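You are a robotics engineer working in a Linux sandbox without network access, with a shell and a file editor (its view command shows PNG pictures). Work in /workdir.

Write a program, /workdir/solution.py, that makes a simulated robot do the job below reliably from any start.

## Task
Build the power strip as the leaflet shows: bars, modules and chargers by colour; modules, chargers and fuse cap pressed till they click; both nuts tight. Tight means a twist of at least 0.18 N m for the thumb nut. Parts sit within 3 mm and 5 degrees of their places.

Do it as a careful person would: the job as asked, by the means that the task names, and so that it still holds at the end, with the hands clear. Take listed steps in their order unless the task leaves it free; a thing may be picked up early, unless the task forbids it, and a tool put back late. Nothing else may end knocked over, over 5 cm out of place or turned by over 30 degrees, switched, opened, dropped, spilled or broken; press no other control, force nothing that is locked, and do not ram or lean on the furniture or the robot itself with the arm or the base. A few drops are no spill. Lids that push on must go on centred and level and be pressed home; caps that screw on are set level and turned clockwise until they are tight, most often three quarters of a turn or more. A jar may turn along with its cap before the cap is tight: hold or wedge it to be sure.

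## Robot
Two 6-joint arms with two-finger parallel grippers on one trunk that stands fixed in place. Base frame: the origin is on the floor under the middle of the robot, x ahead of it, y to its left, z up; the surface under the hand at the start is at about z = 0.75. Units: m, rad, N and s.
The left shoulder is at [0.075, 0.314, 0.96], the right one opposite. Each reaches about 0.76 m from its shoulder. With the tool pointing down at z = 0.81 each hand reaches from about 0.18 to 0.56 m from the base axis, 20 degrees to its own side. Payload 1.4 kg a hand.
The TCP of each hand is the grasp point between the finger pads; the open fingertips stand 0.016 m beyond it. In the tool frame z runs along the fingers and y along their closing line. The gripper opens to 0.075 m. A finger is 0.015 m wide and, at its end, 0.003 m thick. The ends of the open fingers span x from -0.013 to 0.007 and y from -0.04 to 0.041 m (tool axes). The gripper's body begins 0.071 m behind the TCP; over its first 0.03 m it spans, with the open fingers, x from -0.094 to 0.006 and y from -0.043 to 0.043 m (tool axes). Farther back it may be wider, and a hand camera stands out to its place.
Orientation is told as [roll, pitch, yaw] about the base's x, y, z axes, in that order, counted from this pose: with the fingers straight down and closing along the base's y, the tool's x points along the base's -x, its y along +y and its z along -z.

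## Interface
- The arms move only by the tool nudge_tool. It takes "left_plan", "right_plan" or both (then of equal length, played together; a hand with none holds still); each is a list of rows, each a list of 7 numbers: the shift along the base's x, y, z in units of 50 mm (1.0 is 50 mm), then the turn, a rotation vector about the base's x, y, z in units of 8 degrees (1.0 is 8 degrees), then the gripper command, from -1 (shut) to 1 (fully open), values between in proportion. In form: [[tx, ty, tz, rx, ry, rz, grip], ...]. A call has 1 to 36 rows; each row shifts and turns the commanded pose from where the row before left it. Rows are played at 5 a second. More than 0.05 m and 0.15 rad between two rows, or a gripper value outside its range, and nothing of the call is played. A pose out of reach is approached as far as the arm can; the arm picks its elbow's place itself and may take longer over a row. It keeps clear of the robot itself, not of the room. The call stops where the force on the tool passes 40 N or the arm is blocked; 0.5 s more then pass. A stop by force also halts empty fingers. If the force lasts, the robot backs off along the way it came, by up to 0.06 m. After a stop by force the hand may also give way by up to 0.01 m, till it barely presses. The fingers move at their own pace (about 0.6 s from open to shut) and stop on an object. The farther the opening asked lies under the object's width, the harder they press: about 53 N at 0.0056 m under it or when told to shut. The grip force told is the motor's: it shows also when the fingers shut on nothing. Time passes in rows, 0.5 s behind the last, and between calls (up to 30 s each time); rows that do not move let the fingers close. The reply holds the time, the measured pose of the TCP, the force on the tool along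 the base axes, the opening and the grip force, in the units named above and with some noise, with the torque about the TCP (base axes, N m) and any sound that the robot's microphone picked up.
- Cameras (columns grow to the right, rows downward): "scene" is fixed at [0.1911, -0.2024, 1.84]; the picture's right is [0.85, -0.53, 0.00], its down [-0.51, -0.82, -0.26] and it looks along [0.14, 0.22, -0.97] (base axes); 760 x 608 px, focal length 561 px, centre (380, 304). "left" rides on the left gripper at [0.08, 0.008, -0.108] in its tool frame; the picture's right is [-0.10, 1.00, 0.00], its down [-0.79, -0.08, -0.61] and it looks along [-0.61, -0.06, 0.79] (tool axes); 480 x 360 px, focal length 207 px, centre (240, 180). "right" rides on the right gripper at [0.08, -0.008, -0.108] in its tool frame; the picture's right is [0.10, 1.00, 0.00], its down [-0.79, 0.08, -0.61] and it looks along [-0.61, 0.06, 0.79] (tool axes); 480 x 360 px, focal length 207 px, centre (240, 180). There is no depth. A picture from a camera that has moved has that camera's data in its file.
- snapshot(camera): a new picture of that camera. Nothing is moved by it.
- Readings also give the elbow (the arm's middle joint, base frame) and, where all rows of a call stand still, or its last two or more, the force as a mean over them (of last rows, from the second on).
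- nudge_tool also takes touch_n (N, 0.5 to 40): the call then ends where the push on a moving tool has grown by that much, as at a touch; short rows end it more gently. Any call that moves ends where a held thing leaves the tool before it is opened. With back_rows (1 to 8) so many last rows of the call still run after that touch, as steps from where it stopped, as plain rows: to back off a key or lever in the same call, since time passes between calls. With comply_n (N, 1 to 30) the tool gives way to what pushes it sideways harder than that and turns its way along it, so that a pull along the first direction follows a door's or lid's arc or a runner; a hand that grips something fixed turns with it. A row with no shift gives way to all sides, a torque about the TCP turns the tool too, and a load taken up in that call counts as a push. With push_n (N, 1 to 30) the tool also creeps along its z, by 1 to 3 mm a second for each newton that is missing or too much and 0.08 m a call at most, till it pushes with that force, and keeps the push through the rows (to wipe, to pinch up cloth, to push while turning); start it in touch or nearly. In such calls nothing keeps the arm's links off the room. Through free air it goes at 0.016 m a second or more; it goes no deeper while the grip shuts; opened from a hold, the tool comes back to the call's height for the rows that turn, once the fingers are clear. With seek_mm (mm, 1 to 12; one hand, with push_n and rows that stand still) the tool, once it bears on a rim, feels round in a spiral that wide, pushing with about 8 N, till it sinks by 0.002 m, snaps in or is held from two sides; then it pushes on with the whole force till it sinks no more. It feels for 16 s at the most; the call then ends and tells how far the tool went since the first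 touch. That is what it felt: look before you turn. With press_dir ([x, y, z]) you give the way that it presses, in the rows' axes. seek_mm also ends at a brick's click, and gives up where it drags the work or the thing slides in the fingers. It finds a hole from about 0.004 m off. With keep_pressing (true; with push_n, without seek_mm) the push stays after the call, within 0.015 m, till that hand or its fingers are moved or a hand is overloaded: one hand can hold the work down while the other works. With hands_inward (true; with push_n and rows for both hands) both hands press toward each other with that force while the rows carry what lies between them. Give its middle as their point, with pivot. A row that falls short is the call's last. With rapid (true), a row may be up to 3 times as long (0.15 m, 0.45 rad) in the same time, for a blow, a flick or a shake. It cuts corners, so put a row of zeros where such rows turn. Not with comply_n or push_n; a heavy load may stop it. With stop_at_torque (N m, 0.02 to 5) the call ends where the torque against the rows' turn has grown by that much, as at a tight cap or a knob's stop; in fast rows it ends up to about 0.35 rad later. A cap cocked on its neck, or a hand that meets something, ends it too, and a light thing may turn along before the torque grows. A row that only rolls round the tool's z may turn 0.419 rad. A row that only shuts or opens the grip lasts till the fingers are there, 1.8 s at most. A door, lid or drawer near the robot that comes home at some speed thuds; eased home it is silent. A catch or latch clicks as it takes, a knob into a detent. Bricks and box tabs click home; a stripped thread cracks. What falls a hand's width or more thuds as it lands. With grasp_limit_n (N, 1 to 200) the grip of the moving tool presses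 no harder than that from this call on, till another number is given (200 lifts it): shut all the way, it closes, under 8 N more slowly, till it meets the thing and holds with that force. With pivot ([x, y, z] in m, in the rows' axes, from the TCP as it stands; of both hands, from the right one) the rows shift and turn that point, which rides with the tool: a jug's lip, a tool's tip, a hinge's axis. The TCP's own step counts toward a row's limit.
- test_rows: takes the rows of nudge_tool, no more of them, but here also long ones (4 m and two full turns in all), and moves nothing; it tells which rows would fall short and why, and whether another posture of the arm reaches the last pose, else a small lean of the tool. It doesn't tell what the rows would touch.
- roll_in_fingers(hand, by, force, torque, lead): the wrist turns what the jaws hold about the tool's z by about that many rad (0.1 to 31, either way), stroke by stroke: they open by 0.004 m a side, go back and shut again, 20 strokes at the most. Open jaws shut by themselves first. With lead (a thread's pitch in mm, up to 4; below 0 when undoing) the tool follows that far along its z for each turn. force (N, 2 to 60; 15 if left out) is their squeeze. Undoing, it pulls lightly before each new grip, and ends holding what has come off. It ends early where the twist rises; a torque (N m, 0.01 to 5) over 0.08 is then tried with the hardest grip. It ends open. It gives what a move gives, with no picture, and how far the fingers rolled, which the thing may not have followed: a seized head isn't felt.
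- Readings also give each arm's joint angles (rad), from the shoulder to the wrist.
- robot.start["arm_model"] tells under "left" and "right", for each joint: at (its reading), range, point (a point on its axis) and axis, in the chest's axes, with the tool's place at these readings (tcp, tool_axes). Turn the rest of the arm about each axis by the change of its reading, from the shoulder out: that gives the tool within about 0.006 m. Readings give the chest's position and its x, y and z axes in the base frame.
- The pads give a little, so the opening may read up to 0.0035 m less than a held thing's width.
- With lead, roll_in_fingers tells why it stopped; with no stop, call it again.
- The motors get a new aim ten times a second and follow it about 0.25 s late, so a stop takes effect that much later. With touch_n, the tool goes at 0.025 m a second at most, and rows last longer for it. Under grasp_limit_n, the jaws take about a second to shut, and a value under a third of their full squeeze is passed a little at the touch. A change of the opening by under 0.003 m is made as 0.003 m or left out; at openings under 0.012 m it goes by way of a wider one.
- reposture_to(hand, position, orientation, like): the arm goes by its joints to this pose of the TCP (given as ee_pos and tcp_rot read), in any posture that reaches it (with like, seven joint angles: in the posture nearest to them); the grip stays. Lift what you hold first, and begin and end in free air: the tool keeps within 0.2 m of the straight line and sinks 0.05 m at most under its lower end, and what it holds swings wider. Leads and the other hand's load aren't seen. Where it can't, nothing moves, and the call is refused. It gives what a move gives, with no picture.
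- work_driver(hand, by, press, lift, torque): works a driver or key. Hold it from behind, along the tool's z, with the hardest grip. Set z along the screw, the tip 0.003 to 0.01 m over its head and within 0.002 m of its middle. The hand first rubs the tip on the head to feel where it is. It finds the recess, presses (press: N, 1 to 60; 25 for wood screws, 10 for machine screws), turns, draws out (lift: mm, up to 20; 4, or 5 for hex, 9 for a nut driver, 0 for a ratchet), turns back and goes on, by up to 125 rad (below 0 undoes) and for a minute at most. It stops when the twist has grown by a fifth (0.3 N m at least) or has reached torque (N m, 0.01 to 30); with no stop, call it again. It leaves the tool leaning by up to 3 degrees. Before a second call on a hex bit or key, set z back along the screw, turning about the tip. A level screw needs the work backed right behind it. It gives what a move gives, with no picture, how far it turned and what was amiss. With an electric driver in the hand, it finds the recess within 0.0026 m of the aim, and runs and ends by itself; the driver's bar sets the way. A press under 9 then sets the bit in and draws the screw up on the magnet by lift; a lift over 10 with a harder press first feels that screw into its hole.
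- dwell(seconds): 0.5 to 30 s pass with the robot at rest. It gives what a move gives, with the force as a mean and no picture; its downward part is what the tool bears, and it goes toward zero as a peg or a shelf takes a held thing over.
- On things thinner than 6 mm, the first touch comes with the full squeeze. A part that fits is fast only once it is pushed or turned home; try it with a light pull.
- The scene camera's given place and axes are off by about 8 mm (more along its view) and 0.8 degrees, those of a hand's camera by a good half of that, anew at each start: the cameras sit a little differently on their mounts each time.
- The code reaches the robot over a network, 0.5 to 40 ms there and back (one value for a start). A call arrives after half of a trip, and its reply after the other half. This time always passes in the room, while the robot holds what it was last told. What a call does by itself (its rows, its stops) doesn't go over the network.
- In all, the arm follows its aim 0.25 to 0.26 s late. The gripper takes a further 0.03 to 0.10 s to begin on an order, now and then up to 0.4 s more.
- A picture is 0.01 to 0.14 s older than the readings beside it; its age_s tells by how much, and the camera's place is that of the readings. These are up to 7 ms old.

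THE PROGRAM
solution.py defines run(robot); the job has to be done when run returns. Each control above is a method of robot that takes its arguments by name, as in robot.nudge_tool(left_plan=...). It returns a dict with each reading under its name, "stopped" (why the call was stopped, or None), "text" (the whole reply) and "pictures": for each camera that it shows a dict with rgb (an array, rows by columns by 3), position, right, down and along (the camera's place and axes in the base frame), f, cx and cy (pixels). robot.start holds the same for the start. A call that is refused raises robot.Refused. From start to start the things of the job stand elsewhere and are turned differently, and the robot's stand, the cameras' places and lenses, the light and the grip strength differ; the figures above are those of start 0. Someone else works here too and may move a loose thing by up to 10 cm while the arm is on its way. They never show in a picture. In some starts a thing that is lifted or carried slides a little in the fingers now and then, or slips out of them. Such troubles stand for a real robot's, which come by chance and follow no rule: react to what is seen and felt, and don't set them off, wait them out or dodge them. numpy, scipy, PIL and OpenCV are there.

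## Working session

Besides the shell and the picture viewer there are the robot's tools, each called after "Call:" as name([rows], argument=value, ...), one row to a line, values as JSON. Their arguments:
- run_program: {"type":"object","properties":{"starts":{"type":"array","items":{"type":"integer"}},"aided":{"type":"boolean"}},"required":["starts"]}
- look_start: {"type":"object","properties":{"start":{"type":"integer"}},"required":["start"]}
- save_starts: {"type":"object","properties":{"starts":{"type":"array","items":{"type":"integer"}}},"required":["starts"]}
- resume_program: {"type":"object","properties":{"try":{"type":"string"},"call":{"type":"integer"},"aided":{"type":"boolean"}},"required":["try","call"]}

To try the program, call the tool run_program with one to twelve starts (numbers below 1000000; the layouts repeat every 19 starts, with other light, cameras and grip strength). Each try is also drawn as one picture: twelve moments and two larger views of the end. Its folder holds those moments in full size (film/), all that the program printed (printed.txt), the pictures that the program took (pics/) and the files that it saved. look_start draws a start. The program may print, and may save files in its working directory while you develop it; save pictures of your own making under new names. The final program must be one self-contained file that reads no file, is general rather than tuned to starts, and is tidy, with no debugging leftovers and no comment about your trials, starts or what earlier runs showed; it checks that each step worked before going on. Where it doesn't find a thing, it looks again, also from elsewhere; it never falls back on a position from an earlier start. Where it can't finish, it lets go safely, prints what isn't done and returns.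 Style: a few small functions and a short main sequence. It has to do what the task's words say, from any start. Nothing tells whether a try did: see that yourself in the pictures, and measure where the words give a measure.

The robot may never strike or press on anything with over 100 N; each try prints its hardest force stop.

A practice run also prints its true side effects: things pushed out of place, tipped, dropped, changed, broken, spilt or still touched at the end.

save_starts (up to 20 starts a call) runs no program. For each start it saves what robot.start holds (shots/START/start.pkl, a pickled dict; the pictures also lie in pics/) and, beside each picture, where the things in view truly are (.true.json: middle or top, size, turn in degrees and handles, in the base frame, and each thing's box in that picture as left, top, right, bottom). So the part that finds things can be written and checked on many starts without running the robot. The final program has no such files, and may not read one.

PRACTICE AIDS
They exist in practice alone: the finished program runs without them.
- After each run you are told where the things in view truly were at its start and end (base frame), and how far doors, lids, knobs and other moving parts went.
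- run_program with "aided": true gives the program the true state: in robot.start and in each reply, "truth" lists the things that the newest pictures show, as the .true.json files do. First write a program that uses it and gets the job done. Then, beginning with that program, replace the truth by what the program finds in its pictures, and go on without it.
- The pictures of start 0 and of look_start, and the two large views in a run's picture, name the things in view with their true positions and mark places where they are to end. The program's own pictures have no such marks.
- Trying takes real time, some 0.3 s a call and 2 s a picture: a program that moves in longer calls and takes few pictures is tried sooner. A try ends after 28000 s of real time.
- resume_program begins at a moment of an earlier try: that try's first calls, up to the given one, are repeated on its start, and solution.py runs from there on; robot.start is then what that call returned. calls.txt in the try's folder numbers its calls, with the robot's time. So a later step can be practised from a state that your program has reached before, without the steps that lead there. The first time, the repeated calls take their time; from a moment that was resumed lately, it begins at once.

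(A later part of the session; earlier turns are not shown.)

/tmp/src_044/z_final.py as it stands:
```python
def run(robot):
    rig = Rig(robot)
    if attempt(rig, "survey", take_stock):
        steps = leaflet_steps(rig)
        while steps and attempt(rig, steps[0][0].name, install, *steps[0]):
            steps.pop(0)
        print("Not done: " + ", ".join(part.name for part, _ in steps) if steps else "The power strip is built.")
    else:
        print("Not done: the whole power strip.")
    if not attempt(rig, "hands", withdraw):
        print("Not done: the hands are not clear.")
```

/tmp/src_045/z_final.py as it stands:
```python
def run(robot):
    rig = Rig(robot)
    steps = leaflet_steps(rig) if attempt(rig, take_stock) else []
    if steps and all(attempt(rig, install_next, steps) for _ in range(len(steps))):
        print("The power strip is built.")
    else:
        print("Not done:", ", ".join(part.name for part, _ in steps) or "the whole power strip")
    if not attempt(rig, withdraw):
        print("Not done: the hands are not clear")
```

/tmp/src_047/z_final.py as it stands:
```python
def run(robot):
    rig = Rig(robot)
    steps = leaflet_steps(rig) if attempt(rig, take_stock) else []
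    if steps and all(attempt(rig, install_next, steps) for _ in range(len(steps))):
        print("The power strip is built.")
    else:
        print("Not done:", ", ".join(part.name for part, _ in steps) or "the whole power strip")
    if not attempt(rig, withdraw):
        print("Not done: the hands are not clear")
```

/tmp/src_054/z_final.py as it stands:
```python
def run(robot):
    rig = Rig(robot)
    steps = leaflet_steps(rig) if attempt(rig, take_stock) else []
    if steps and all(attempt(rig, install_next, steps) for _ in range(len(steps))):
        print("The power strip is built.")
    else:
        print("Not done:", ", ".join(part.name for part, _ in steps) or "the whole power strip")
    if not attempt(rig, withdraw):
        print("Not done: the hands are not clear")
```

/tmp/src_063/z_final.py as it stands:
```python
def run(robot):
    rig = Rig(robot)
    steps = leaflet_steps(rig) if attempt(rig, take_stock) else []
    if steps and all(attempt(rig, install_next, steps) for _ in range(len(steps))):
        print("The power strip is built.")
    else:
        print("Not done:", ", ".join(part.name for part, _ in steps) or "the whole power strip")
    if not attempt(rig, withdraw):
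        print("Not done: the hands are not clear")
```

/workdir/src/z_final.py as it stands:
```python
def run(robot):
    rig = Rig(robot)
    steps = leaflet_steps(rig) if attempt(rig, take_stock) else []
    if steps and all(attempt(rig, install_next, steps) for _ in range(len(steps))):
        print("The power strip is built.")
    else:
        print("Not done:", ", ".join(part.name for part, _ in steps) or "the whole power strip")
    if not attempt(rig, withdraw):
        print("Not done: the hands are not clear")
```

```bash
cd /workdir && for d in runs/03[4689]* runs/042* runs/045* runs/047* runs/054* runs/063*; do [ -f $d/log.txt ] && grep -A1 "held thing left" $d/log.txt | grep TROUBLE | sed "s/TROUBLE //; s/: the arm.*//" | tr '\n' ',' | sed "s|^|${d#runs/} |; s/\$/\n/"; done; ./st 063_start235 'install fuse cap' 120 'shot|^see|miss|route|KEEP|TRUE' 150
```

```text
034_start83 green bar the arm was stopped,green bar the arm was stopped,green bar the arm was stopped,green bar the arm was stopped,green bar the arm was stopped,green bar the arm was stopped,
034_start86 green bar the fingers did not close on it,
036_start102 green bar the arm was stopped,green bar the arm was stopped,green bar the arm was stopped,green bar the arm was stopped,green bar the arm was stopped,green bar the arm was stopped,
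036_start98 end block the arm was stopped,
036_start99 blue bar the arm was stopped,red charger the arm was stopped,
038_start116 red module the arm was stopped,
039_start136 green bar the arm was stopped,
039_start140 brown bar the arm was stopped,
042_start199 deck the arm was stopped,
045_start204 deck,end block,
045_start205 end block,
045_start207 white module,
045_start208 red module,
047_start212 green bar,
047_start216 green bar,green bar,green bar,green bar,green bar,green bar,green bar,
054_start229 green bar,
063_start231 white module,end block,
063_start234 white module,
063_start236 end block,end block,end block,
===== install fuse cap
way fuse cap 3.1962 [(0, 1486, 22)] 24 3
#1082 1574.7 r 13 at [263.6 -478.3 951.9] lag [-3.4 -0.5 1.6] F [0. -0.5 -0.8] w 19.9
#1083 1581.5 l 31 at [278.5 526.8 817.8] lag [-3.2 1.4 1.2] F [1.2 1. -0.4] w 44.7
#1085 1582.7 l 3 at [277.9 526.3 797.5] lag [-4.3 0.4 -2.4] F [-0.4 -0.2 1.1] w 33.8
#1087 1583.7 l 2 at [277.3 527.3 797.4] lag [-1.7 1.3 -0.5] F [0. -0.2 1. ] w 33.8
#1088 1584.8 l 3 at [276.3 526.5 773.4] lag [-2.8 -0.2 -1.4] F [0.2 0.6 0. ] w 33.8
#1089 1585.8 l 2 at [277.8 527.8 774.2] lag [-0.6 2.2 2.8] F [0.5 -0.1 -0.3] w 33.8
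#1091 1587.0 l 2 {G: 200} at [278.2 527.8 774.6] lag [-0.9 2.1 2.4] F [0.5 0.4 -0.3] w 19.5
#1092 1588.9 l 7 at [279. 529.1 806.4] lag [-1.6 1.2 2.1] F [0.2 0.1 -0.3] w 19.5
in hand [1.1 -0.1 0.3 -0.7 0.8 0.1] 0.0195
#1095 1599.3 l 46 at [342. -62.7 873.6] lag [-3.9 0.1 -1.8] F [-0.3 -0.1 -0.2] w 19.5
#1096 1602.8 r 14 at [360.1 -285.1 889.5] lag [-2. 2. -2.9] F [-0.1 0.1 0.2] w 19.9
#1101 1605.2 l 3 at [341.1 -65.3 856.1] lag [-3.7 1.3 -2.8] F [0.9 -0.4 0.6] w 19.5
 off 39.6 [-0.1 -0.2 22.1 0.1 0.4 0. ] [0. 0.] False [0.9 -0.4 0.6]
#1104 1607.0 l 3 at [341. -64.9 850.2] lag [-3.6 1.2 -3. ] F [-0.6 1. 0.6] w 19.5
 off 22.6 [0.3 -0.1 16. 0. -0. 0. ] [0. 0.] False [-0.6 1. 0.6]
#1107 1608.9 l 3 at [340.8 -65.3 845.9] lag [-3.4 1.3 -2.3] F [-0.5 -0.5 -0.1] w 19.5
 off 15.0 [-0.3 0. 11.6 -0.1 0.1 -0.1] [0. -0.] False [-0.5 -0.5 -0.1]
#1110 1610.8 l 3 at [340.5 -64.7 841.7] lag [-2.8 1.7 -3.1] F [1.6 0.5 -0.1] w 19.5
 off 11.1 [0.1 0.3 7.3 -0. 0.2 -0.1] [0. -0.] False [1.6 0.5 -0.1]
#1113 1612.7 l 3 at [341. -65.5 839. ] lag [-3.1 2.3 -4.2] F [0.3 -1. 2.5] w 19.5
 off 7.1 [-0.9 -0.1 4.5 -0. 0.3 -0.2] [0. -0.] False [0.3 -1. 2.5]
#1116 1614.6 l 3 at [341.1 -65.4 838.9] lag [-3.5 2.8 -6.8] F [0.9 -1. 4.3] w 19.5
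 off 4.5 [-1. -0.4 4.3 -0.2 0.5 -0.1] [0. -0.] False [0.9 -1. 4.3]
#1119 1616.5 l 3 at [340. -64.4 844. ] lag [-1.4 1.3 1.5] F [-0.8 2.1 -0.3] w 19.5
 off 4.4 [0.3 0.7 9.3 -0. -0.2 0.2] [-0. 0.] True [-0.8 2.1 -0.3]
#1122 1618.4 l 3 at [340.7 -65.7 840.1] lag [-4.3 2.6 -4.2] F [0.7 -0.6 0.1] w 19.5
 off 8.1 [-1.3 0.2 5.4 0. 0.3 -0. ] [-0. 0.] False [0.7 -0.6 0.1]
#1125 1620.3 l 3 at [340.4 -65. 839. ] lag [-2.5 3.7 -5.2] F [1. -1.1 3.3] w 19.5
 off 6.2 [-0.6 0.3 4.4 -0.1 0.2 0. ] [-0. 0.] False [1. -1.1 3.3]
#1128 1622.2 l 3 at [340.3 -65.3 839.2] lag [-2.4 4.2 -6.9] F [2.4 -1.5 5.4] w 19.5 felt [-0.8 1.3 -9.5 1.1 0.8 0.4]
 off 4.6 [-0.9 0.5 4.5 -0. 0.2 -0. ] [-0. 0.] False [2.4 -1.5 5.4]
#1131 1624.1 l 3 at [340.1 -63.2 844.3] lag [-0.5 0.2 4.8] F [-0.2 -1. -0.4] w 19.5
 off 4.5 [1.1 0.5 9.6 -0. 0.1 -0.1] [0. -0.4] True [-0.2 -1. -0.4]
#1134 1626.0 l 3 at [339.8 -62.4 839.2] lag [-2.4 0.3 -2.3] F [-0.1 0.1 0. ] w 19.5
 off 9.0 [2. 0.7 4.4 -0.1 0.2 -0. ] [0. -0.4] False [-0.1 0.1 0. ]
#1137 1627.9 l 3 at [339.8 -62.6 838.7] lag [-1.8 -0.1 -6.1] F [-0.6 1. 2.6] w 19.5
 off 4.6 [1.7 0.7 3.9 0. 0.1 0. ] [0. -0.4] False [-0.6 1. 2.6]
#1140 1630.0 l 3 at [341.5 -64.7 846.3] lag [-3.3 0.6 -0.9] F [2.9 -2.4 0. ] w 19.5
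 off 4.2 [-0.6 -0.8 11.5 -0.1 0.1 0.1] [0.3 0.4] True [2.9 -2.4 0. ]
#1143 1631.9 l 3 at [340.8 -63.5 841. ] lag [-2.4 0.1 1.6] F [0.5 -0.9 -0.3] w 19.5
 off 11.4 [0.6 -0.4 6.2 -0.3 0.1 0.1] [0.3 0.4] False [0.5 -0.9 -0.3]
#1146 1633.8 l 3 at [340.7 -65.2 839.1] lag [-3.9 2. -5.3] F [0.1 -0.4 2.9] w 19.5
 off 5.9 [-1.2 -0.2 4.4 -0.2 0.4 0.2] [0.3 0.4] False [0.1 -0.4 2.9]
#1149 1635.7 l 3 at [340.9 -64.9 839.1] lag [-3.9 2.6 -6.9] F [0.3 -1.9 4.1] w 19.5
 off 4.4 [-0.9 -0.3 4.4 -0.2 0.4 -0.1] [0.3 0.4] False [0.3 -1.9 4.1]
#1152 1637.7 l 3 at [339.9 -64.2 844.5] lag [-1.4 0.3 1.1] F [0.4 1. -1.4] w 19.5
 off 4.4 [-0. 0.7 9.7 0.1 -0.1 -0.1] [-0.6 -0.1] True [0.4 1. -1.4]
#1155 1639.6 l 3 at [340.1 -64.3 840. ] lag [-2.4 1.4 -2.7] F [0.9 -1.1 0.7] w 19.5
 off 9.4 [-0.2 0.5 5.2 -0.1 0.1 0.1] [-0.6 -0.1] False [0.9 -1.1 0.7]
#1158 1641.5 l 3 at [340.6 -65.2 839.1] lag [-2.3 2.4 -5.6] F [1. -0.2 2.5] w 19.5
 off 5.4 [-1.3 -0.1 4.3 -0.3 0.3 0.1] [-0.6 -0.1] False [1. -0.2 2.5]
#1161 1643.5 l 3 at [339.7 -63.4 843.8] lag [-0.4 0. 5.3] F [-2.5 2.2 -0.8] w 19.5
 off 4.4 [0.7 0.8 9. 0.1 -0.2 -0.1] [0.6 -0.4] True [-2.5 2.2 -0.8]
#1164 1645.5 l 3 at [340.4 -62.5 839.7] lag [-2.2 1.3 -3.2] F [-1.4 2.4 0. ] w 19.5
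 off 8.6 [1.4 0.1 4.8 0.1 0. -0.2] [0.6 -0.4] False [-1.4 2.4 0. ]
#1167 1647.4 l 3 at [341.2 -62.3 839. ] lag [-2.4 1.1 -6.1] F [1.2 -0.3 3.4] w 19.5
 off 5.1 [1.6 -0.9 4.2 -0.2 0. 0.6] [0.6 -0.4] False [1.2 -0.3 3.4]
#1170 1649.1 l 2 at [340.8 -62.5 838.7] lag [-2.4 -2.1 -7.6] F [-1.2 1.5 2.2] w 19.5
 off [1.4 -0.3 3.9 0. 0.1 -0.2]
#1171 1651.0 l 7 at [341.1 -61.8 837.1] lag [-12. 15.5 -39.2] F [1.1 -1.1 14. ] w 19.5
#1172 1652.8 l 6 at [341.2 -61.4 835.9] lag [-18.8 25.7 -62.2] F [1. -0.8 22.5] w 19.5
#1173 1654.3 l 5 at [340.1 -59.6 833.3] lag [-23.9 34.4 -79.9] F [-0.3 0.9 27. ] w 19.5
#1174 1655.8 l 5 at [339.5 -58.5 828.2] lag [-29.5 41.9 -89.8] F [0.4 0. 32.2] w 19.5
#1175 1657.2 l 4 at [339.5 -58.5 828. ] lag [-30. 43.1 -94.1] F [0.3 0.7 33.8] w 19.5
#1176 1659.7 l 10 at [341. -62. 838.3] lag [-5.4 6.7 -18.1] F [-1.6 2.3 3.3] w 19.5 felt [3.1 -3. 8.1 -1.5 -0.7 0.7]
#1177 1660.8 l 3 at [341.1 -62.5 839.2] lag [-2.9 1.1 -1.7] F [-0.9 -0.2 1.1] w 19.5
PRESSED False 34 [1.3 -1. 4.4 -0.7 0.4 -0.7]
#1178 1662.0 l 3 at [340.8 -64.8 847. ] lag [-4.4 -0. -1.4] F [-0.5 0.2 0.2] w 19.5
 off 4.1 [-1.1 -0.3 12.1 -0.3 0.4 -0.2] [-0.4 1.7] True [-0.5 0.2 0.2]
#1181 1663.8 l 3 at [341.1 -63.8 844.4] lag [-3.9 0.8 -4.6] F [-0.2 -0.4 0.4] w 19.5
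 off 11.8 [0.1 -0.8 9.6 -0.2 0.3 0. ] [-0.2 0.8] False [-0.2 -0.4 0.4]
#1184 1665.8 l 3 at [339.8 -64.3 842. ] lag [-3.5 0.9 -4.1] F [0.3 -0.1 -0.4] w 19.5
 off 9.9 [-0.4 0.6 7.2 -0.1 0.3 -0.2] [-0.2 0.8] False [0.3 -0.1 -0.4]
#1187 1667.7 l 3 at [339.9 -64.5 839.3] lag [-3.7 1.3 -4.4] F [0.6 0.3 1.9] w 19.5
 off 7.1 [-0.6 0.6 4.5 -0. 0.1 0.1] [-0.2 0.8] False [0.6 0.3 1.9]
#1190 1669.7 l 3 at [339.8 -64.3 839.3] lag [-3. 1.9 -7. ] F [0. -1.7 5.5] w 19.5 felt [-0.7 4.3 -9.8 1. 0.7 0.9]
 off 4.5 [-0.5 0.5 4.5 -0.3 0.3 0. ] [-0.2 0.8] False [0. -1.7 5.5]
#1193 1671.7 l 3 at [339.8 -64.5 844.6] lag [-1.3 0.1 1.2] F [-0.4 0.7 -0.4] w 19.5
 off 4.5 [-0.6 0.7 9.8 0.1 -0. -0.5] [-0.4 -0.8] True [-0.4 0.7 -0.4]
#1196 1673.6 l 3 at [340. -64. 840.2] lag [-1.5 1.7 -3.2] F [1.6 -2.3 0.9] w 19.5
 off 9.2 [-0.2 0.4 5.4 -0. 0. -0.2] [-0.4 -0.8] False [1.6 -2.3 0.9]
#1199 1675.5 l 3 at [341.5 -65. 839.2] lag [-2.5 2.2 -5.4] F [1.3 -0.5 2.2] w 19.5
 off 5.6 [-1.4 -1.1 4.4 -0.2 0.2 -0. ] [-0.4 -0.8] False [1.3 -0.5 2.2]
#1202 1677.5 l 3 at [341.3 -65. 839.2] lag [-2.4 3. -6.9] F [0.5 -0.7 4.4] w 19.5
 off 4.5 [-1.5 -0.9 4.4 -0.2 0.3 -0.1] [-0.4 -0.8] False [0.5 -0.7 4.4]
#1205 1679.5 l 3 at [339.4 -62.2 844.1] lag [-0.3 -0.3 5.1] F [-0.2 0.2 0.2] w 19.5
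 off 4.5 [1.7 1. 9.2 0.2 -0.3 -0. ] [0.9 0.3] True [-0.2 0.2 0.2]
#1208 1681.5 l 3 at [339.2 -62.2 838.8] lag [-1.6 1. -0.2] F [0.3 -1.1 1.3] w 19.5
 off 8.7 [1.5 1. 4. -0.1 0. -0. ] [0.9 0.3] False [0.3 -1.1 1.3]
#1211 1683.5 l 3 at [339.9 -63.2 836.1] lag [-2.5 1.7 -3.8] F [-0.3 -1.2 2.9] w 19.5
 off 4.1 [0.3 0.4 1.3 0. 0.3 -0.1] [0.9 0.3] False [-0.3 -1.2 2.9]
#1214 1685.2 l 2 at [339.9 -62.6 836.5] lag [-1.9 1.5 -5.2] F [-1.2 -0.2 1.3] w 19.5
 off [1. 0.3 1.7 -0.1 0.2 0.2]
#1215 1687.1 l 7 at [340.4 -62.2 833.7] lag [-13.3 16.9 -37.9] F [0. -0.5 13.7] w 19.5
#1216 1688.8 l 6 at [341.1 -61.9 831.9] lag [-19.8 29.4 -61.4] F [-1. -0.5 20.8] w 19.5 heard: snap
#1217 1690.8 l 7 at [340.8 -63.1 834.6] lag [-3.7 5.2 -11. ] F [-0.4 0.1 2.7] w 19.5
#1218 1691.7 l 2 at [340.5 -63.6 835.2] lag [-2.3 1.8 -1.3] F [0.6 -1.2 2.1] w 19.5
PRESSED True 22 [-0.1 -0.5 0.4 -0.6 0.3 0.5]
#1219 1692.9 l 2 {G: 200} at [340.5 -63.4 835.1] lag [-2.6 1.4 -1.2] F [1.2 -1.7 0.3] w 34.4
#1220 1694.4 l 5 at [340.5 -63.8 880.8] lag [-0.7 0.7 4.2] F [-0.1 -0.4 0. ] w 34.4
PLACED fuse cap True [-0.5 0.2 0.1 -1. 0.3 0.4]
===== install blue charger
way blue charger 4.6497 [(1, 1767, 1)] 2 2
#1223 1703.1 l 28 at [260.9 478.8 953.1] lag [-5.1 0.7 -0.8] F [0.4 0.5 -0.2] w 34.4
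#1224 1706.6 r 14 at [321.7 -267.4 858.4] lag [-0.9 2.6 -0.3] F [1.5 0.1 -0. ] w 58.0
#1226 1707.8 r 3 at [320.4 -267. 837.8] lag [-1. 0.8 -3.1] F [0.3 -0.3 0.4] w 47.0
#1227 1708.7 r 2 at [321.2 -267. 837. ] lag [0.6 0.9 -0.5] F [-0.8 -0.5 0. ] w 47.0
#1229 1709.8 r 2 at [323. -268.2 838.9] lag [0.4 -0.1 0.9] F [1.6 -0.8 -0.5] w 47.0
#1230 1710.7 r 2 at [320.7 -267.4 836. ] lag [-1.1 0.9 -0.7] F [-1.1 0.8 -0.7] w 47.0
#1231 1712.0 r 4 at [321.6 -268.1 806.5] lag [-1.9 -0.2 -3.1] F [-0.7 -0.6 0.9] w 47.0
#1233 1713.3 r 2 {G: 200} at [321.2 -268.2 805.7] lag [-1.5 -0. -2.6] F [-1.1 0.1 1.4] w 32.1
#1234 1715.3 r 7 at [322.5 -268. 837. ] lag [0.7 0.3 1.5] F [-0.5 -0.4 -0.8] w 32.1
in hand [0.3 0.1 -0.6 0.2 1. 0.3] 0.0321
#1236 1723.2 r 36 at [326.3 130. 889.8] lag [-1.3 2.1 -2.3] F [-1.3 -1.7 -1.1] w 32.1
#1237 1726.2 l 12 at [342.6 329.4 889.6] lag [-2.7 1.5 -2.9] F [0.7 0.3 0.6] w 19.5
#1242 1728.3 r 3 at [324.4 131.2 869. ] lag [-1.4 2.2 2.7] F [1.6 2.1 -0.8] w 32.1
 off 43.0 [-1.3 -0.3 22.4 0.2 0.3 -0.1] [0. 0.] False [1.6 2.1 -0.8]
#1245 1730.0 r 3 at [324. 131.7 863.8] lag [-1. 2.5 2.4] F [0.7 0.3 0.3] w 32.1
```

```bash
cd /workdir && python3 build.py src/z_final.py /tmp/final.py --final && wc /tmp/final.py && sed -n 1,480p /tmp/final.py
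```

```text
  2056  14134 106584 /tmp/final.py
from contextlib import contextmanager, suppress
from functools import lru_cache
from itertools import product, repeat

import cv2
import numpy as np
from scipy import fft
from scipy.spatial import ConvexHull
from scipy.spatial.transform import Rotation

MM, DEG = 1e-3, np.pi / 180
TABLE = 0.75
X, Y, Z = np.eye(3)


# ---------------------------------------------------------------- poses

def turn(vector):
    return cv2.Rodrigues(np.array(vector, float))[0]


def turn_vector(matrix):
    return Rotation.from_matrix(matrix).as_rotvec()


def pose(place=(0, 0, 0), axes=np.eye(3)):
    T = np.eye(4)
    T[:3, :3], T[:3, 3] = axes, place
    return T


def turned(axis, degrees):
    return pose(axes=turn(axis * degrees * DEG))


def shifted(x=0.0, y=0.0, z=0.0):
    """A shift given in millimetres."""
    return pose(np.array([x, y, z]) * MM)


def inv(T):
    return pose(-T[:3, :3].T @ T[:3, 3], T[:3, :3].T)


def apply(T, points):
    return points @ T[:3, :3].T + T[:3, 3]


def apply_each(poses, points):
    return points @ poses[:, :3, :3].transpose(0, 2, 1) + poses[:, None, :3, 3]


def moved(T, step):
    """T shifted by step[:3] and turned about its own origin by step[3:], along the parent's axes."""
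    return pose(T[:3, 3] + step[:3], turn(step[3:]) @ T[:3, :3] if len(step) > 3 else T[:3, :3])


def many_moved(T, steps):
    poses = np.tile(T, (len(steps), 1, 1))
    poses[:, :3, 3] += steps[:, :3]
    poses[:, :3, :3] = Rotation.from_rotvec(steps[:, 3:]).as_matrix() @ T[:3, :3]
    return poses


def gap(T, origin):
    """The step that moves origin to T."""
    return np.r_[T[:3, 3] - origin[:3, 3], turn_vector(T[:3, :3] @ origin[:3, :3].T)]


def size(v):
    return np.linalg.norm(v, axis=-1)


def unit(v):
    return v / np.maximum(size(v), 1e-12)[..., None]


def heading(v):
    return np.arctan2(v[1], v[0]) / DEG


def tilt(T):
    return np.arccos(np.clip(T[..., 2, 2], -1, 1)) / DEG


def cross_matrix(v):
    return np.array([[0, -v[2], v[1]], [v[2], 0, -v[0]], [-v[1], v[0], 0]])


def carried(origin, place):
    """How a step of a frame at origin moves a frame at place that rides on it."""
    matrix = np.eye(6)
    matrix[:3, 3:] = cross_matrix(origin[:3, 3] - place[:3, 3])
    return matrix


def both(axes):
    return np.kron(np.eye(2), axes)


def doubt(mm, degrees):
    """Standard deviations of a pose."""
    return np.r_[np.ones(3) * mm * MM, np.ones(3) * degrees * DEG]


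# ---------------------------------------------------------------- shapes

class Shape:
    """Convex solids, each (corners in mm, colour, edge radius), with sample points on their edges."""

    def __init__(self, solids, spacing=2.0, least=1):
        self.solids = [corners * MM for corners, _, _ in solids]
        self.corners, self.body = np.vstack(self.solids), max(self.solids, key=lambda solid: np.ptp(solid, axis=0).prod())
        self.colours = np.array([COLOURS[colour] for _, colour, _ in solids])
        self.matt = np.array([colour not in ("chrome", "brass", "hole") for _, colour, _ in solids])
        planes, rows, self.first, offset = [], [], [], 0
        for index, (corners, colour, radius) in enumerate(solids):
            hull = ConvexHull(corners * MM)
            printed = np.ptp(corners, axis=0).min() < 0.15
            self.first.append(sum(map(len, planes)))
            planes.append(np.unique(hull.equations.round(7), axis=0))
            for a, b in {(a, b) for a, near in enumerate(hull.neighbors) for b in near if a < b}:
                na, nb = hull.equations[a, :3], hull.equations[b, :3]
                i, j = np.intersect1d(hull.simplices[a], hull.simplices[b])
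                if na @ nb > 0.9999 or colour == "shade" or (colour == "gleam" and corners[i, 0] == corners[j, 0]) or (printed and i < len(corners) / 2):
                    continue
                count = int(max(least, round(size(corners[i] - corners[j]) / spacing)))
                rows += [[offset + i, offset + j, (k + 0.5) / count, index, radius * MM, *na, *nb] for k in range(count)]
            offset += len(corners)
        self.planes = np.vstack(planes).astype(np.float32)
        rows = np.array(rows)
        self.ends, self.part = rows[:, :2].astype(int), rows[:, 2:3]
        start, end = self.corners[self.ends.T]
        self.points, self.tangents = start + (end - start) * self.part, unit(end - start)
        self.owner, self.radius = rows[:, 3].astype(int), rows[:, 4:5]
        self.faces, self.lines = rows[:, 5:].reshape(-1, 2, 3), self.ends @ [len(self.corners), 1]
        self.low, self.high = self.corners.min(0), self.corners.max(0)
        self.middle = np.average([solid.mean(0) for solid in self.solids], 0, [np.ptp(solid, axis=0).prod() for solid in self.solids])

    def cast(self, T, rays):
        """Depth and solid first met by each camera ray, with the shape at T in the camera's frame."""
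        normals = self.planes[:, :3] @ T[:3, :3].T.astype(np.float32)
        height = (normals @ T[:3, 3] - self.planes[:, 3]).astype(np.float32)
        slope = normals @ rays.T.astype(np.float32) + np.float32(1e-12)
        depth = height[:, None] / slope
        enter = np.maximum.reduceat(np.where(slope < 0, depth, 0), self.first)
        leave = np.minimum.reduceat(np.where(slope > 0, depth, 9), self.first)
        enter[(enter >= leave) | (enter <= 0)] = 9
        return enter.min(0), enter.argmin(0)


def prism(outline, z0, z1, colour, at=(0, 0), radius=0.0):
    outline = np.array(outline, float) + at
    return np.vstack([np.c_[outline, np.full(len(outline), z)] for z in (z0, z1)]), colour, radius


def oblong(length, width, corner=0.0):
    signs = np.array([[1, 1], [-1, 1], [-1, -1], [1, -1]])
    angles = np.linspace(0, 90, 4) * DEG if corner else [0]
    return [s * [length / 2 - corner, width / 2 - corner] + corner * np.array([np.cos(a + k * np.pi / 2), np.sin(a + k * np.pi / 2)])
            for k, s in enumerate(signs) for a in angles]


def disc(diameter, sides=16):
    angles = np.arange(sides) * 2 * np.pi / sides
    return np.c_[np.cos(angles), np.sin(angles)] * diameter / 2


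def decal(outline, z, colour, at=(0, 0)):
    return prism(outline, z, z + 0.1, colour, at)


def bore(diameter, height):
    return [decal(disc(diameter, 12), height, "hole"), prism(disc(diameter, 12), 0, -0.1, "hole")]


COLOURS = {
    "slate": (0.43, 0.44, 0.45), "black": (0.24, 0.24, 0.25), "hole": (0.05, 0.05, 0.05), "grey": (0.60, 0.61, 0.63),
    "silver": (0.95, 0.96, 0.97), "white": (1.05, 1.05, 1.05), "brown": (0.50, 0.33, 0.23), "green": (0.28, 0.60, 0.35),
    "blue": (0.26, 0.43, 0.79), "red": (0.86, 0.29, 0.26), "tan": (0.66, 0.46, 0.29), "brass": (0.64, 0.53, 0.26),
    "orange": (1.06, 0.62, 0.30), "yellow": (0.91, 0.73, 0.22), "chrome": (0.7, 0.7, 0.7), "paper": (0.8, 0.8, 0.76),
    "gleam": (0.58, 0.50, 0.27), "shade": (0.18, 0.18, 0.15), "ochre": (0.50, 0.38, 0.08)}
BARS = {"brown": -19, "green": 0, "blue": 19}
BAYS = {"black": -125, "grey": -75, "white": -25, "red": 25, "blue": 75, "green": 125}
CHARGERS = ("white", "red", "blue")
ENDS = (-1, 1)
STUD, STUD_TOP = 172, 69


def chassis_solids():
    solids = [prism(oblong(390, 74), 2, 8, "slate")]
    for end in ENDS:
        solids += [prism(oblong(43.5, 57.5), 8, 28, "black", (end * 168.2, 0)),
                   prism(disc(5.1, 12), 28, STUD_TOP, "chrome", (end * STUD, 0))]
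    for colour, y in BARS.items():
        solids.append(decal(oblong(200, 6.2), 8, colour, (0, y)))
        solids += [prism(oblong(12, 3), 8, 19, colour, (end * 135.3, y + side * 3.8)) for end in ENDS for side in ENDS]
    return solids


def bar_solids(colour):
    return [prism(oblong(289, 3), -9, 9, "brass", radius=1), prism(oblong(220, 3.2), -5.4, 5.4, colour)]


def deck_solids():
    solids = [prism(oblong(380, 56, 4), 0, 5, "tan")]
    for end in ENDS:
        solids += [decal(disc(6.2, 12), 5, "hole", (end * STUD, 0)), prism(oblong(299, 2), 5, 9, "tan", (0, end * 23.5)),
                   prism(oblong(2, 45), 5, 9, "tan", (end * 148.5, 0))]
    solids += [prism(oblong(5, 45), 5, 9, "tan", (x, 0)) for x in range(-100, 101, 50)]
    return solids + [decal(oblong(42.5, 42.5), 5, colour, (x, 0)) for colour, x in BAYS.items()]


def module_solids(colour):
    labels = [decal(oblong(15, 4.4), 28, "grey", (0, 16.1 * end)) for end in ENDS]
    tops = {"black": [prism(disc(13.6), 28, 32, "black"), decal(disc(7.4, 12), 32, "hole"), *labels],
            "grey": [prism(oblong(15.6, 23.7), 28, 30.5, "red")],
            "green": [decal(oblong(4.6, 12.4), 28, "hole", (8 * end, 0)) for end in ENDS]}
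    slots = [decal(oblong(7, 2.4), 28, "hole", (0, 6.35 * end)) for end in ENDS]
    body = [prism(oblong(44, 44), 0, 8, colour, radius=0.5), prism(oblong(40, 40, 3), 8, 28, colour, radius=0.5)]
    return body + tops.get(colour, slots)


def plate_solids():
    solids = [prism(oblong(8.7, 41.3), 0, 4, "silver", (x, 0)) for x in range(-100, 101, 50)]
    for end in ENDS:
        outline = [p for p in oblong(380, 58, 4) if p[0] * end > 0] + [(end * 145.65, side * 29) for side in ENDS]
        solids += [prism(outline, 0, 4, "silver"), decal(disc(6.2, 12), 4, "slate", (end * STUD, 0)),
                   prism(oblong(291.3, 8.35), 0, 4, "silver", (0, end * 24.825))]
    return solids


def nut_solids():
    return [prism(disc(28.8, 8), 3.3, 17, "black"), prism(disc(16), 0, 3.3, "brass"), *bore(6.2, 17)]


def fuse_solids(caps):
    return [prism(disc(6, 12), 6, 26, "paper"), prism(disc(6.3, 12), 0, 6, caps), prism(disc(6.3, 12), 26, 32, caps)]


def charger_solids(colour):
    blades = [prism(oblong(6.3, 1.5), -16, 0, "chrome", (0, 6.35 * end)) for end in ENDS]
    return [prism(oblong(22, 33, 4), 0, 44, colour, radius=1.5), decal(oblong(5, 12.5), 44, "hole"), *blades]


def holder_solids(length, width, height, holes):
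    tabs = [prism(oblong(12, 14), 0, 2, "grey", (end * (length / 2 + 6), 0)) for end in ENDS]
    return [prism(oblong(length, width, 4), 0, height, "grey"), *tabs] + [decal(disc(17), height, "black", (x, 0)) for x in holes]


def finger_solids(side):
    rings = [[(x, side * y, z) for x in xy[:2] for y in xy[2:]] for z, *xy in FINGER_LEVELS]
    return [(np.array(a + b), "black", 0) for a, b in zip(rings, rings[1:])]


# Levels of a finger: z, then x of its far and near edge, then y of its inner and outer face.
FINGER_LEVELS = np.array([(-69, -72, 5, 4, 25.3), (-51.3, -65, 6.9, 3.3, 23.8), (-12.1, -29, 6.5, 0.9, 7.6), (15, -4.2, 6.3, 0.2, 2.7)])
SHAPES = {name: Shape(solids) for name, solids in {
    "chassis": chassis_solids(), "deck": deck_solids(), "face plate": plate_solids(),
    **{colour + " bar": bar_solids(colour) for colour in BARS},
    **{colour + " module": module_solids(colour) for colour in BAYS},
    **{colour + " charger": charger_solids(colour) for colour in CHARGERS},
    "end block": [prism(oblong(34, 56, 4), 0, 20, "orange", radius=0.7), *bore(6.2, 20)],
    "thumb nut": nut_solids(),
    "fuse": fuse_solids("chrome"),
    "fuse cap": [prism(disc(20.3, 24), 0, 24, "yellow", radius=0.5), prism(disc(14), 0, -0.1, "ochre")],
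    "leaflet foot": [prism(oblong(3, 428), 0, 3, "grey", (x, 0)) for x in (-4, 4)],
    "fuse holder": holder_solids(30, 26, 12, []), "charger holder": holder_solids(174, 40, 20, [-58, 0, 58])}.items()}
SHAPES["leaflet"] = Shape([prism(oblong(200 - x, 422), 1.73 * x, 1.73 * x + 9, "paper", (100 + x / 2, 0)) for x in range(0, 176, 5)], 20)
# Over the dark chassis, a bar shows only by its gleaming edge.
SHADED_BAR = Shape([prism(oblong(289, 3), -9, 9, "shade")] + [prism(oblong(289, 3), 9 * end, 9.1 * end, "gleam") for end in ENDS], 4, 12)
# Against the table, the caps of the fuse look dark.
FALLEN_FUSE = Shape(fuse_solids("slate"), 1.5)
# What is left standing where the deck and the plate lay.
STAND = prism(oblong(236, 80), -12, 4, "grey")[0] * MM
FINGERS = {side: Shape(finger_solids(side)) for side in ENDS}
PALM = Shape([prism(oblong(100, 90), -125, -66, "black", (-44, 0))])
CHEST = Shape([prism(oblong(326, 900), 820, 880, "black")], 20)
FINGER_OUTLINE = np.array([(-44.8, 2.1, -29.1), (-16.7, 0.2, 1.2), (-4.2, 0.2, 15.05), (6.05, 0.33, 15), (6.3, 2.73, 14.95),
                           (6.5, 7.63, -12.2), (6.9, 23.75, -51.4), (4.1, 25.3, -66.5)]) * MM


# ---------------------------------------------------------------- pictures

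OPPONENT = np.array([[0.33, 0.33, 0.33], [0.7, -0.7, 0], [0.4, 0.4, -0.8]], np.float32)


class View:
    """One picture, in brightness and two colour channels, scaled so that the table is white."""

    def __init__(self, picture, arm=None, postures=None):
        self.arm, self.postures, self.free = arm, postures, None
        self.focal, self.centre = picture["f"], np.array([picture["cx"], picture["cy"]]) - 0.5
        rgb = np.asarray(picture["rgb"], np.float32)
        self.extent = np.array(rgb.shape[1::-1])
        few = rgb[::4, ::4].reshape(-1, 3)
        grey = few[np.ptp(few, axis=1) <= 0.3 * few.max(1) + 5]
        low, high = np.percentile(grey.sum(1), [70, 92])
        white = grey[(grey.sum(1) >= low) & (grey.sum(1) <= high)].mean(0)
        self.image = rgb / np.maximum(white, 40) @ OPPONENT.T

    def pixels(self, points):
        return self.centre + self.focal * points[..., :2] / np.maximum(points[..., 2:], 1e-3)

    def rays(self, pixels):
        return np.c_[(pixels - self.centre) / self.focal, np.ones(len(pixels))]

    def inside(self, pixels, margin=3):
        return ((pixels >= margin) & (pixels <= self.extent - 1 - margin)).all(-1)

    @lru_cache(12)
    def slopes(self, blur):
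        smooth = cv2.GaussianBlur(self.image, (0, 0), blur)
        return [cv2.Scharr(smooth, -1, k, 1 - k, scale=np.hypot(blur, 1.1) * 2.5 / 32) for k in (1, 0)]

    def change(self, pixels, across, blur):
        """Change of colour over an edge at these pixels (samples x places x 2), along each sample's normal."""
        pixels = np.ascontiguousarray(pixels, np.float32)
        return sum(cv2.remap(slope, pixels, None, cv2.INTER_LINEAR) * across[:, k, None, None].astype(np.float32)
                   for k, slope in enumerate(self.slopes(blur)))


def first_hit(view, scene, pixels):
    """Depth and colour that the scene, a list of (shape, pose in the camera's frame), shows at the pixels."""
    depth, colour = np.full(len(pixels), 9.0), np.ones((len(pixels), 3))
    for shape, T in scene:
        corners = apply(T, shape.corners)
        box = view.pixels(corners)
        near = np.flatnonzero(((pixels >= box.min(0)) & (pixels <= box.max(0))).all(1))
        if len(near) and corners[:, 2].max() > 0:
            hit, solid = shape.cast(T, view.rays(pixels[near]))
            closer = hit < depth[near]
            depth[near[closer]], colour[near[closer]] = hit[closer], shape.colours[solid[closer]]
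    return depth, colour


def visible_edges(view, shape, T, others=(), most=500):
    """The edge points of a shape at T that nothing hides from the view."""
    points, faces = apply(T, shape.points), shape.faces @ T[:3, :3].T
    facing = np.einsum("nfk,nk->nf", faces, points) < 0
    rim, outward = facing[:, 0] != facing[:, 1], unit(faces.sum(1))
    sharp = (faces[:, 0] * faces[:, 1]).sum(1) < 0.8
    keep = np.flatnonzero((rim | (sharp & facing.all(1))) & (points[:, 2] > 0.02) & view.inside(view.pixels(points)))
    keep = keep[np.argsort(np.random.default_rng(0).random(len(keep)) * points[keep, 2] ** 2)[:3 * most]]
    points, outward, radius = points[keep], outward[keep], shape.radius[keep] * sharp[keep, None]
    side = unit(np.cross(points, shape.tangents[keep] @ T[:3, :3].T))
    side *= np.where((side * outward).sum(1) < 0, -1, 1)[:, None]
    across = unit(side[:, :2])
    probes = view.pixels(points) + np.array([-1.3, -0.25, 0.25, 1.3])[:, None, None] * across
    depth, colour = first_hit(view, [(shape, T), *others], probes.reshape(-1, 2))
    depth, colour = depth.reshape(4, -1) - points[:, 2], colour.reshape(4, -1, 3)
    slack = np.where(sharp[keep], 1.5, 6) * points[:, 2] / view.focal
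    contrast = (colour[2] + colour[3] - colour[0] - colour[1]) / 2 @ OPPONENT.T
    bend = np.abs(depth[0] - depth[1] - depth[2] + depth[3]) + np.abs(depth[1] - depth[2] - (depth[0] - depth[3]) / 5.2)
    own = (colour[1] == shape.colours[shape.owner[keep]]).all(1)
    good = own & (depth[1:3].min(0) > -slack) & (depth.min(0) > -6 * slack) & ((size(contrast) > 0.05) | (bend > 0.4 * slack))
    contrast[(colour[1:3] == COLOURS["chrome"]).all(2).any(0)] = 0
    contrast[(colour[1:3] == COLOURS["brass"]).all(2).any(0), 0] = 0
    points += radius * (np.where(rim[keep, None], side, outward) - 1.41 * outward)
    good = np.flatnonzero(good)[:most]
    return Edges(view, apply(inv(T), points[good]), across[good], contrast[good], keep[good])


class Edges:
    """Edge points of one thing, their normals in a view, and the change of colour expected over each."""

    def __init__(self, view, points, across, contrast, index=None):
        self.view, self.points, self.across, self.plain, self.index = view, points, across, size(contrast) < 0.16, index
        self.gain = np.ones(contrast.shape, np.float32)
        self.gain[:, 0] = np.where(size(contrast[:, 1:]) > 0.14, np.minimum(2 * np.abs(contrast[:, 0]), 0.5), 1)
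        self.contrast = np.float32(contrast * self.gain)
        self.weight = np.where(self.plain, 0.4, 1.0)

    def strength(self, pixels, blur):
        """How like its expected edge each point's surroundings are at these pixels; 1 is a clear edge."""
        change = self.view.change(pixels, self.across, blur) * self.gain[:, None]
        along = np.einsum("nkc,nc->nk", change, unit(self.contrast))
        astray = np.sqrt(np.maximum(np.einsum("nkc,nkc->nk", change, change) - along ** 2, 0))
        coloured = (along - 0.6 * astray) / (0.03 + 0.25 * size(self.contrast)[:, None])
        return np.where(self.plain[:, None], np.abs(change[..., 0]) / 0.09, np.maximum(coloured, 0))

    def scores(self, poses, blur):
        """Share of the edges that the picture bears out, for each of many poses."""
        points = np.einsum("kij,nj->nki", poses[:, :3, :3], self.points, optimize=True) + poses[:, :3, 3]
        return self.weight @ np.tanh(0.6 * self.strength(self.view.pixels(points), blur)) / max(self.weight.sum(), 1e-9)

    def offsets(self, T, reach):
        """Pixels from each point to the nearest fitting edge, its weight, and how a step of T changes them."""
        points = apply(T, self.points)
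        steps = np.arange(-reach - 0.5, reach + 0.6, 0.5)
        s = self.strength(self.view.pixels(points)[:, None] + steps[:, None] * self.across[:, None], 0.7)
        peak = (s[:, 1:-1] >= s[:, :-2]) & (s[:, 1:-1] > s[:, 2:]) & (s[:, 1:-1] > 0.45)
        merit = peak * np.tanh(0.6 * s[:, 1:-1]) * np.exp(-0.8 * (steps[1:-1] / reach) ** 2)
        row, best = np.arange(len(s)), merit.argmax(1) + 1
        before, top, after = s[row, best - 1], s[row, best], s[row, best + 1]
        offset = steps[best] + 0.25 * np.clip((after - before) / np.maximum(2 * top - before - after, 1e-6), -1, 1)
        pull = np.c_[self.across, -(self.across * points[:, :2]).sum(1) / points[:, 2]] * self.view.focal / points[:, 2:]
        slope = np.c_[pull, np.cross(points - T[:3, 3], pull)]
        return offset, self.weight * (merit.max(1) > 0) * np.minimum(top, 1), slope


def best_guess(sights, shape, T, spread):
    """The best-fitting of many poses drawn around T with this covariance, narrowed down round by round.

    Each sight is a view, the pose of T's frame before its camera, and the other shapes that it shows."""
    random, root = np.random.default_rng(1), np.linalg.cholesky(spread + 1e-14 * np.eye(6))
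    mean, shrunk, best = np.zeros(6), np.eye(6), T
    for _ in range(7):
        draws = mean + np.vstack([np.zeros(6), random.normal(size=(700, 6))]) @ shrunk.T
        poses, scores, scatter = many_moved(T, draws @ root.T), -0.002 * size(draws) ** 2, 0
        for view, frame, others in sights:
            edges, shown = visible_edges(view, shape, frame @ best, others, 160), frame @ poses
            if len(edges.points) >= 10:
                scatter = np.median([size(view.pixels(shown[:, :3, :3] @ p + shown[:, :3, 3]).std(0)) for p in edges.points[:9]])
                scores += edges.scores(shown, float(np.clip(np.round(scatter / 3), 1, 4))) / len(sights)
        order = np.argsort(-scores)[:30]
        mean, best = draws[order[0]], poses[order[0]]
        if scatter < 2.5 / len(sights):
            break
        shrunk = np.linalg.cholesky(np.cov(draws[order].T) + 0.05 * shrunk @ shrunk.T)
    return best


def colour_votes(view, shape, T, others):
    """For pixels that should show a shape: the brightness expected there, and whether the colour is like its own."""
    inner = shape.body.min(0) + np.ptp(shape.body, axis=0) * np.random.default_rng(3).uniform(0.15, 0.85, (200, 3))
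    pixels = view.pixels(apply(T, inner))
    pixels = pixels[view.inside(pixels)].round()
    depth, solid = shape.cast(T, view.rays(pixels))
    shown = (depth < first_hit(view, others, pixels)[0]) & shape.matt[solid]
    seen, wanted = view.image[tuple(pixels[shown].astype(int).T[::-1])], shape.colours[solid[shown]] @ OPPONENT.T
    tint, hue = seen[:, 1:] / (seen[:, :1] + 0.05), wanted[:, 1:] / (wanted[:, :1] + 0.05)
    nearest = hue * np.clip((tint * hue).sum(1) / (size(hue) ** 2 + 1e-6), 0.35, 1.8)[:, None]
    light = seen[:, 0] / wanted[:, 0]
    return np.c_[wanted[:, 0], (size(tint - nearest) < 0.13 + 0.12 * size(nearest)) & (light > 0.25) & (light < 2.2)]


def colour_fit(votes):
    """From 0.3 to 1: how well the worst of a shape's main colours is borne out."""
    groups = [votes[votes[:, 0] == light, 1] for light in np.unique(votes[:, 0])]
    return min([1.0] + [0.3 + 1.2 * group.mean() for group in groups if len(group) > max(15, len(votes) / 4)])


def weigh(lines, weight, slope, offset):
    """Least-squares sums for edge points, where each straight line may show a quarter of a pixel off as a whole."""
    rows, members = np.c_[slope, offset], (np.unique(lines)[:, None] == lines) * weight
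    sums = members @ rows
    total = rows.T @ (rows * weight[:, None]) - sums.T @ (sums / (members.sum(1, keepdims=True) + 16))
    return total[:6, :6], total[:6, 6]


def fit_shape(view, shape, expected, spread, others):
    """Fits a shape to a view. Gives its pose, the share of edges found, and the evidence as (information, pull)."""
    T, prior = best_guess([(view, np.eye(4), others)], shape, expected, spread), np.linalg.inv(spread + 1e-14 * np.eye(6))
    for reaches in ((3, 2.5), (2, 1.5, 1.5)):
        edges = visible_edges(view, shape, T, others)
        if len(edges.points) < 10:
            return T, 0.0, None
        for reach in reaches:
            offset, weight, slope = edges.offsets(T, reach)
            share = edges.weight @ ((weight > 0) & (np.abs(offset) < 0.9)) / edges.weight.sum()
            information, pull = weigh(shape.lines[edges.index], 4 * weight / (1 + (3 * offset / reach) ** 2), slope, offset)
            pull += information @ gap(T, expected)
            T = moved(expected, np.linalg.solve(information + prior, pull))
    return T, share, (information, pull)


# ---------------------------------------------------------------- arms

DOWN = pose(axes=np.diag([-1.0, 1.0, -1.0]))
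UPPER_ARM, FOREARM, ELBOW_BEND, WRIST = 0.264, np.hypot(0.245, 0.06), np.arctan2(0.06, 0.245), 0.074
WRIST_TO_TOOL = np.array([0.044, 0, 0.1663])
JOINT_LOW, JOINT_HIGH = np.array([[-2.0, -1.0, 0.45, -1.535, -1.535, -2.059], [2.0, 2.059, 2.75, 1.535, 1.535, 2.059]])
FRICTION, STIFFNESS = np.array([0.13, 0.35, 0.3, 0.25, 0.25, 0.27]) * DEG, np.array([80, 80, 80, 10, 10, 10])
OPEN = 0.075


def forward(side, q):
    """Tool pose for the joint angles, which all count about the base's positive axes when the tool hangs down."""
    elbow, pitch = q[1] + q[2] - ELBOW_BEND, q[1] + q[2] + q[3] - np.pi
```

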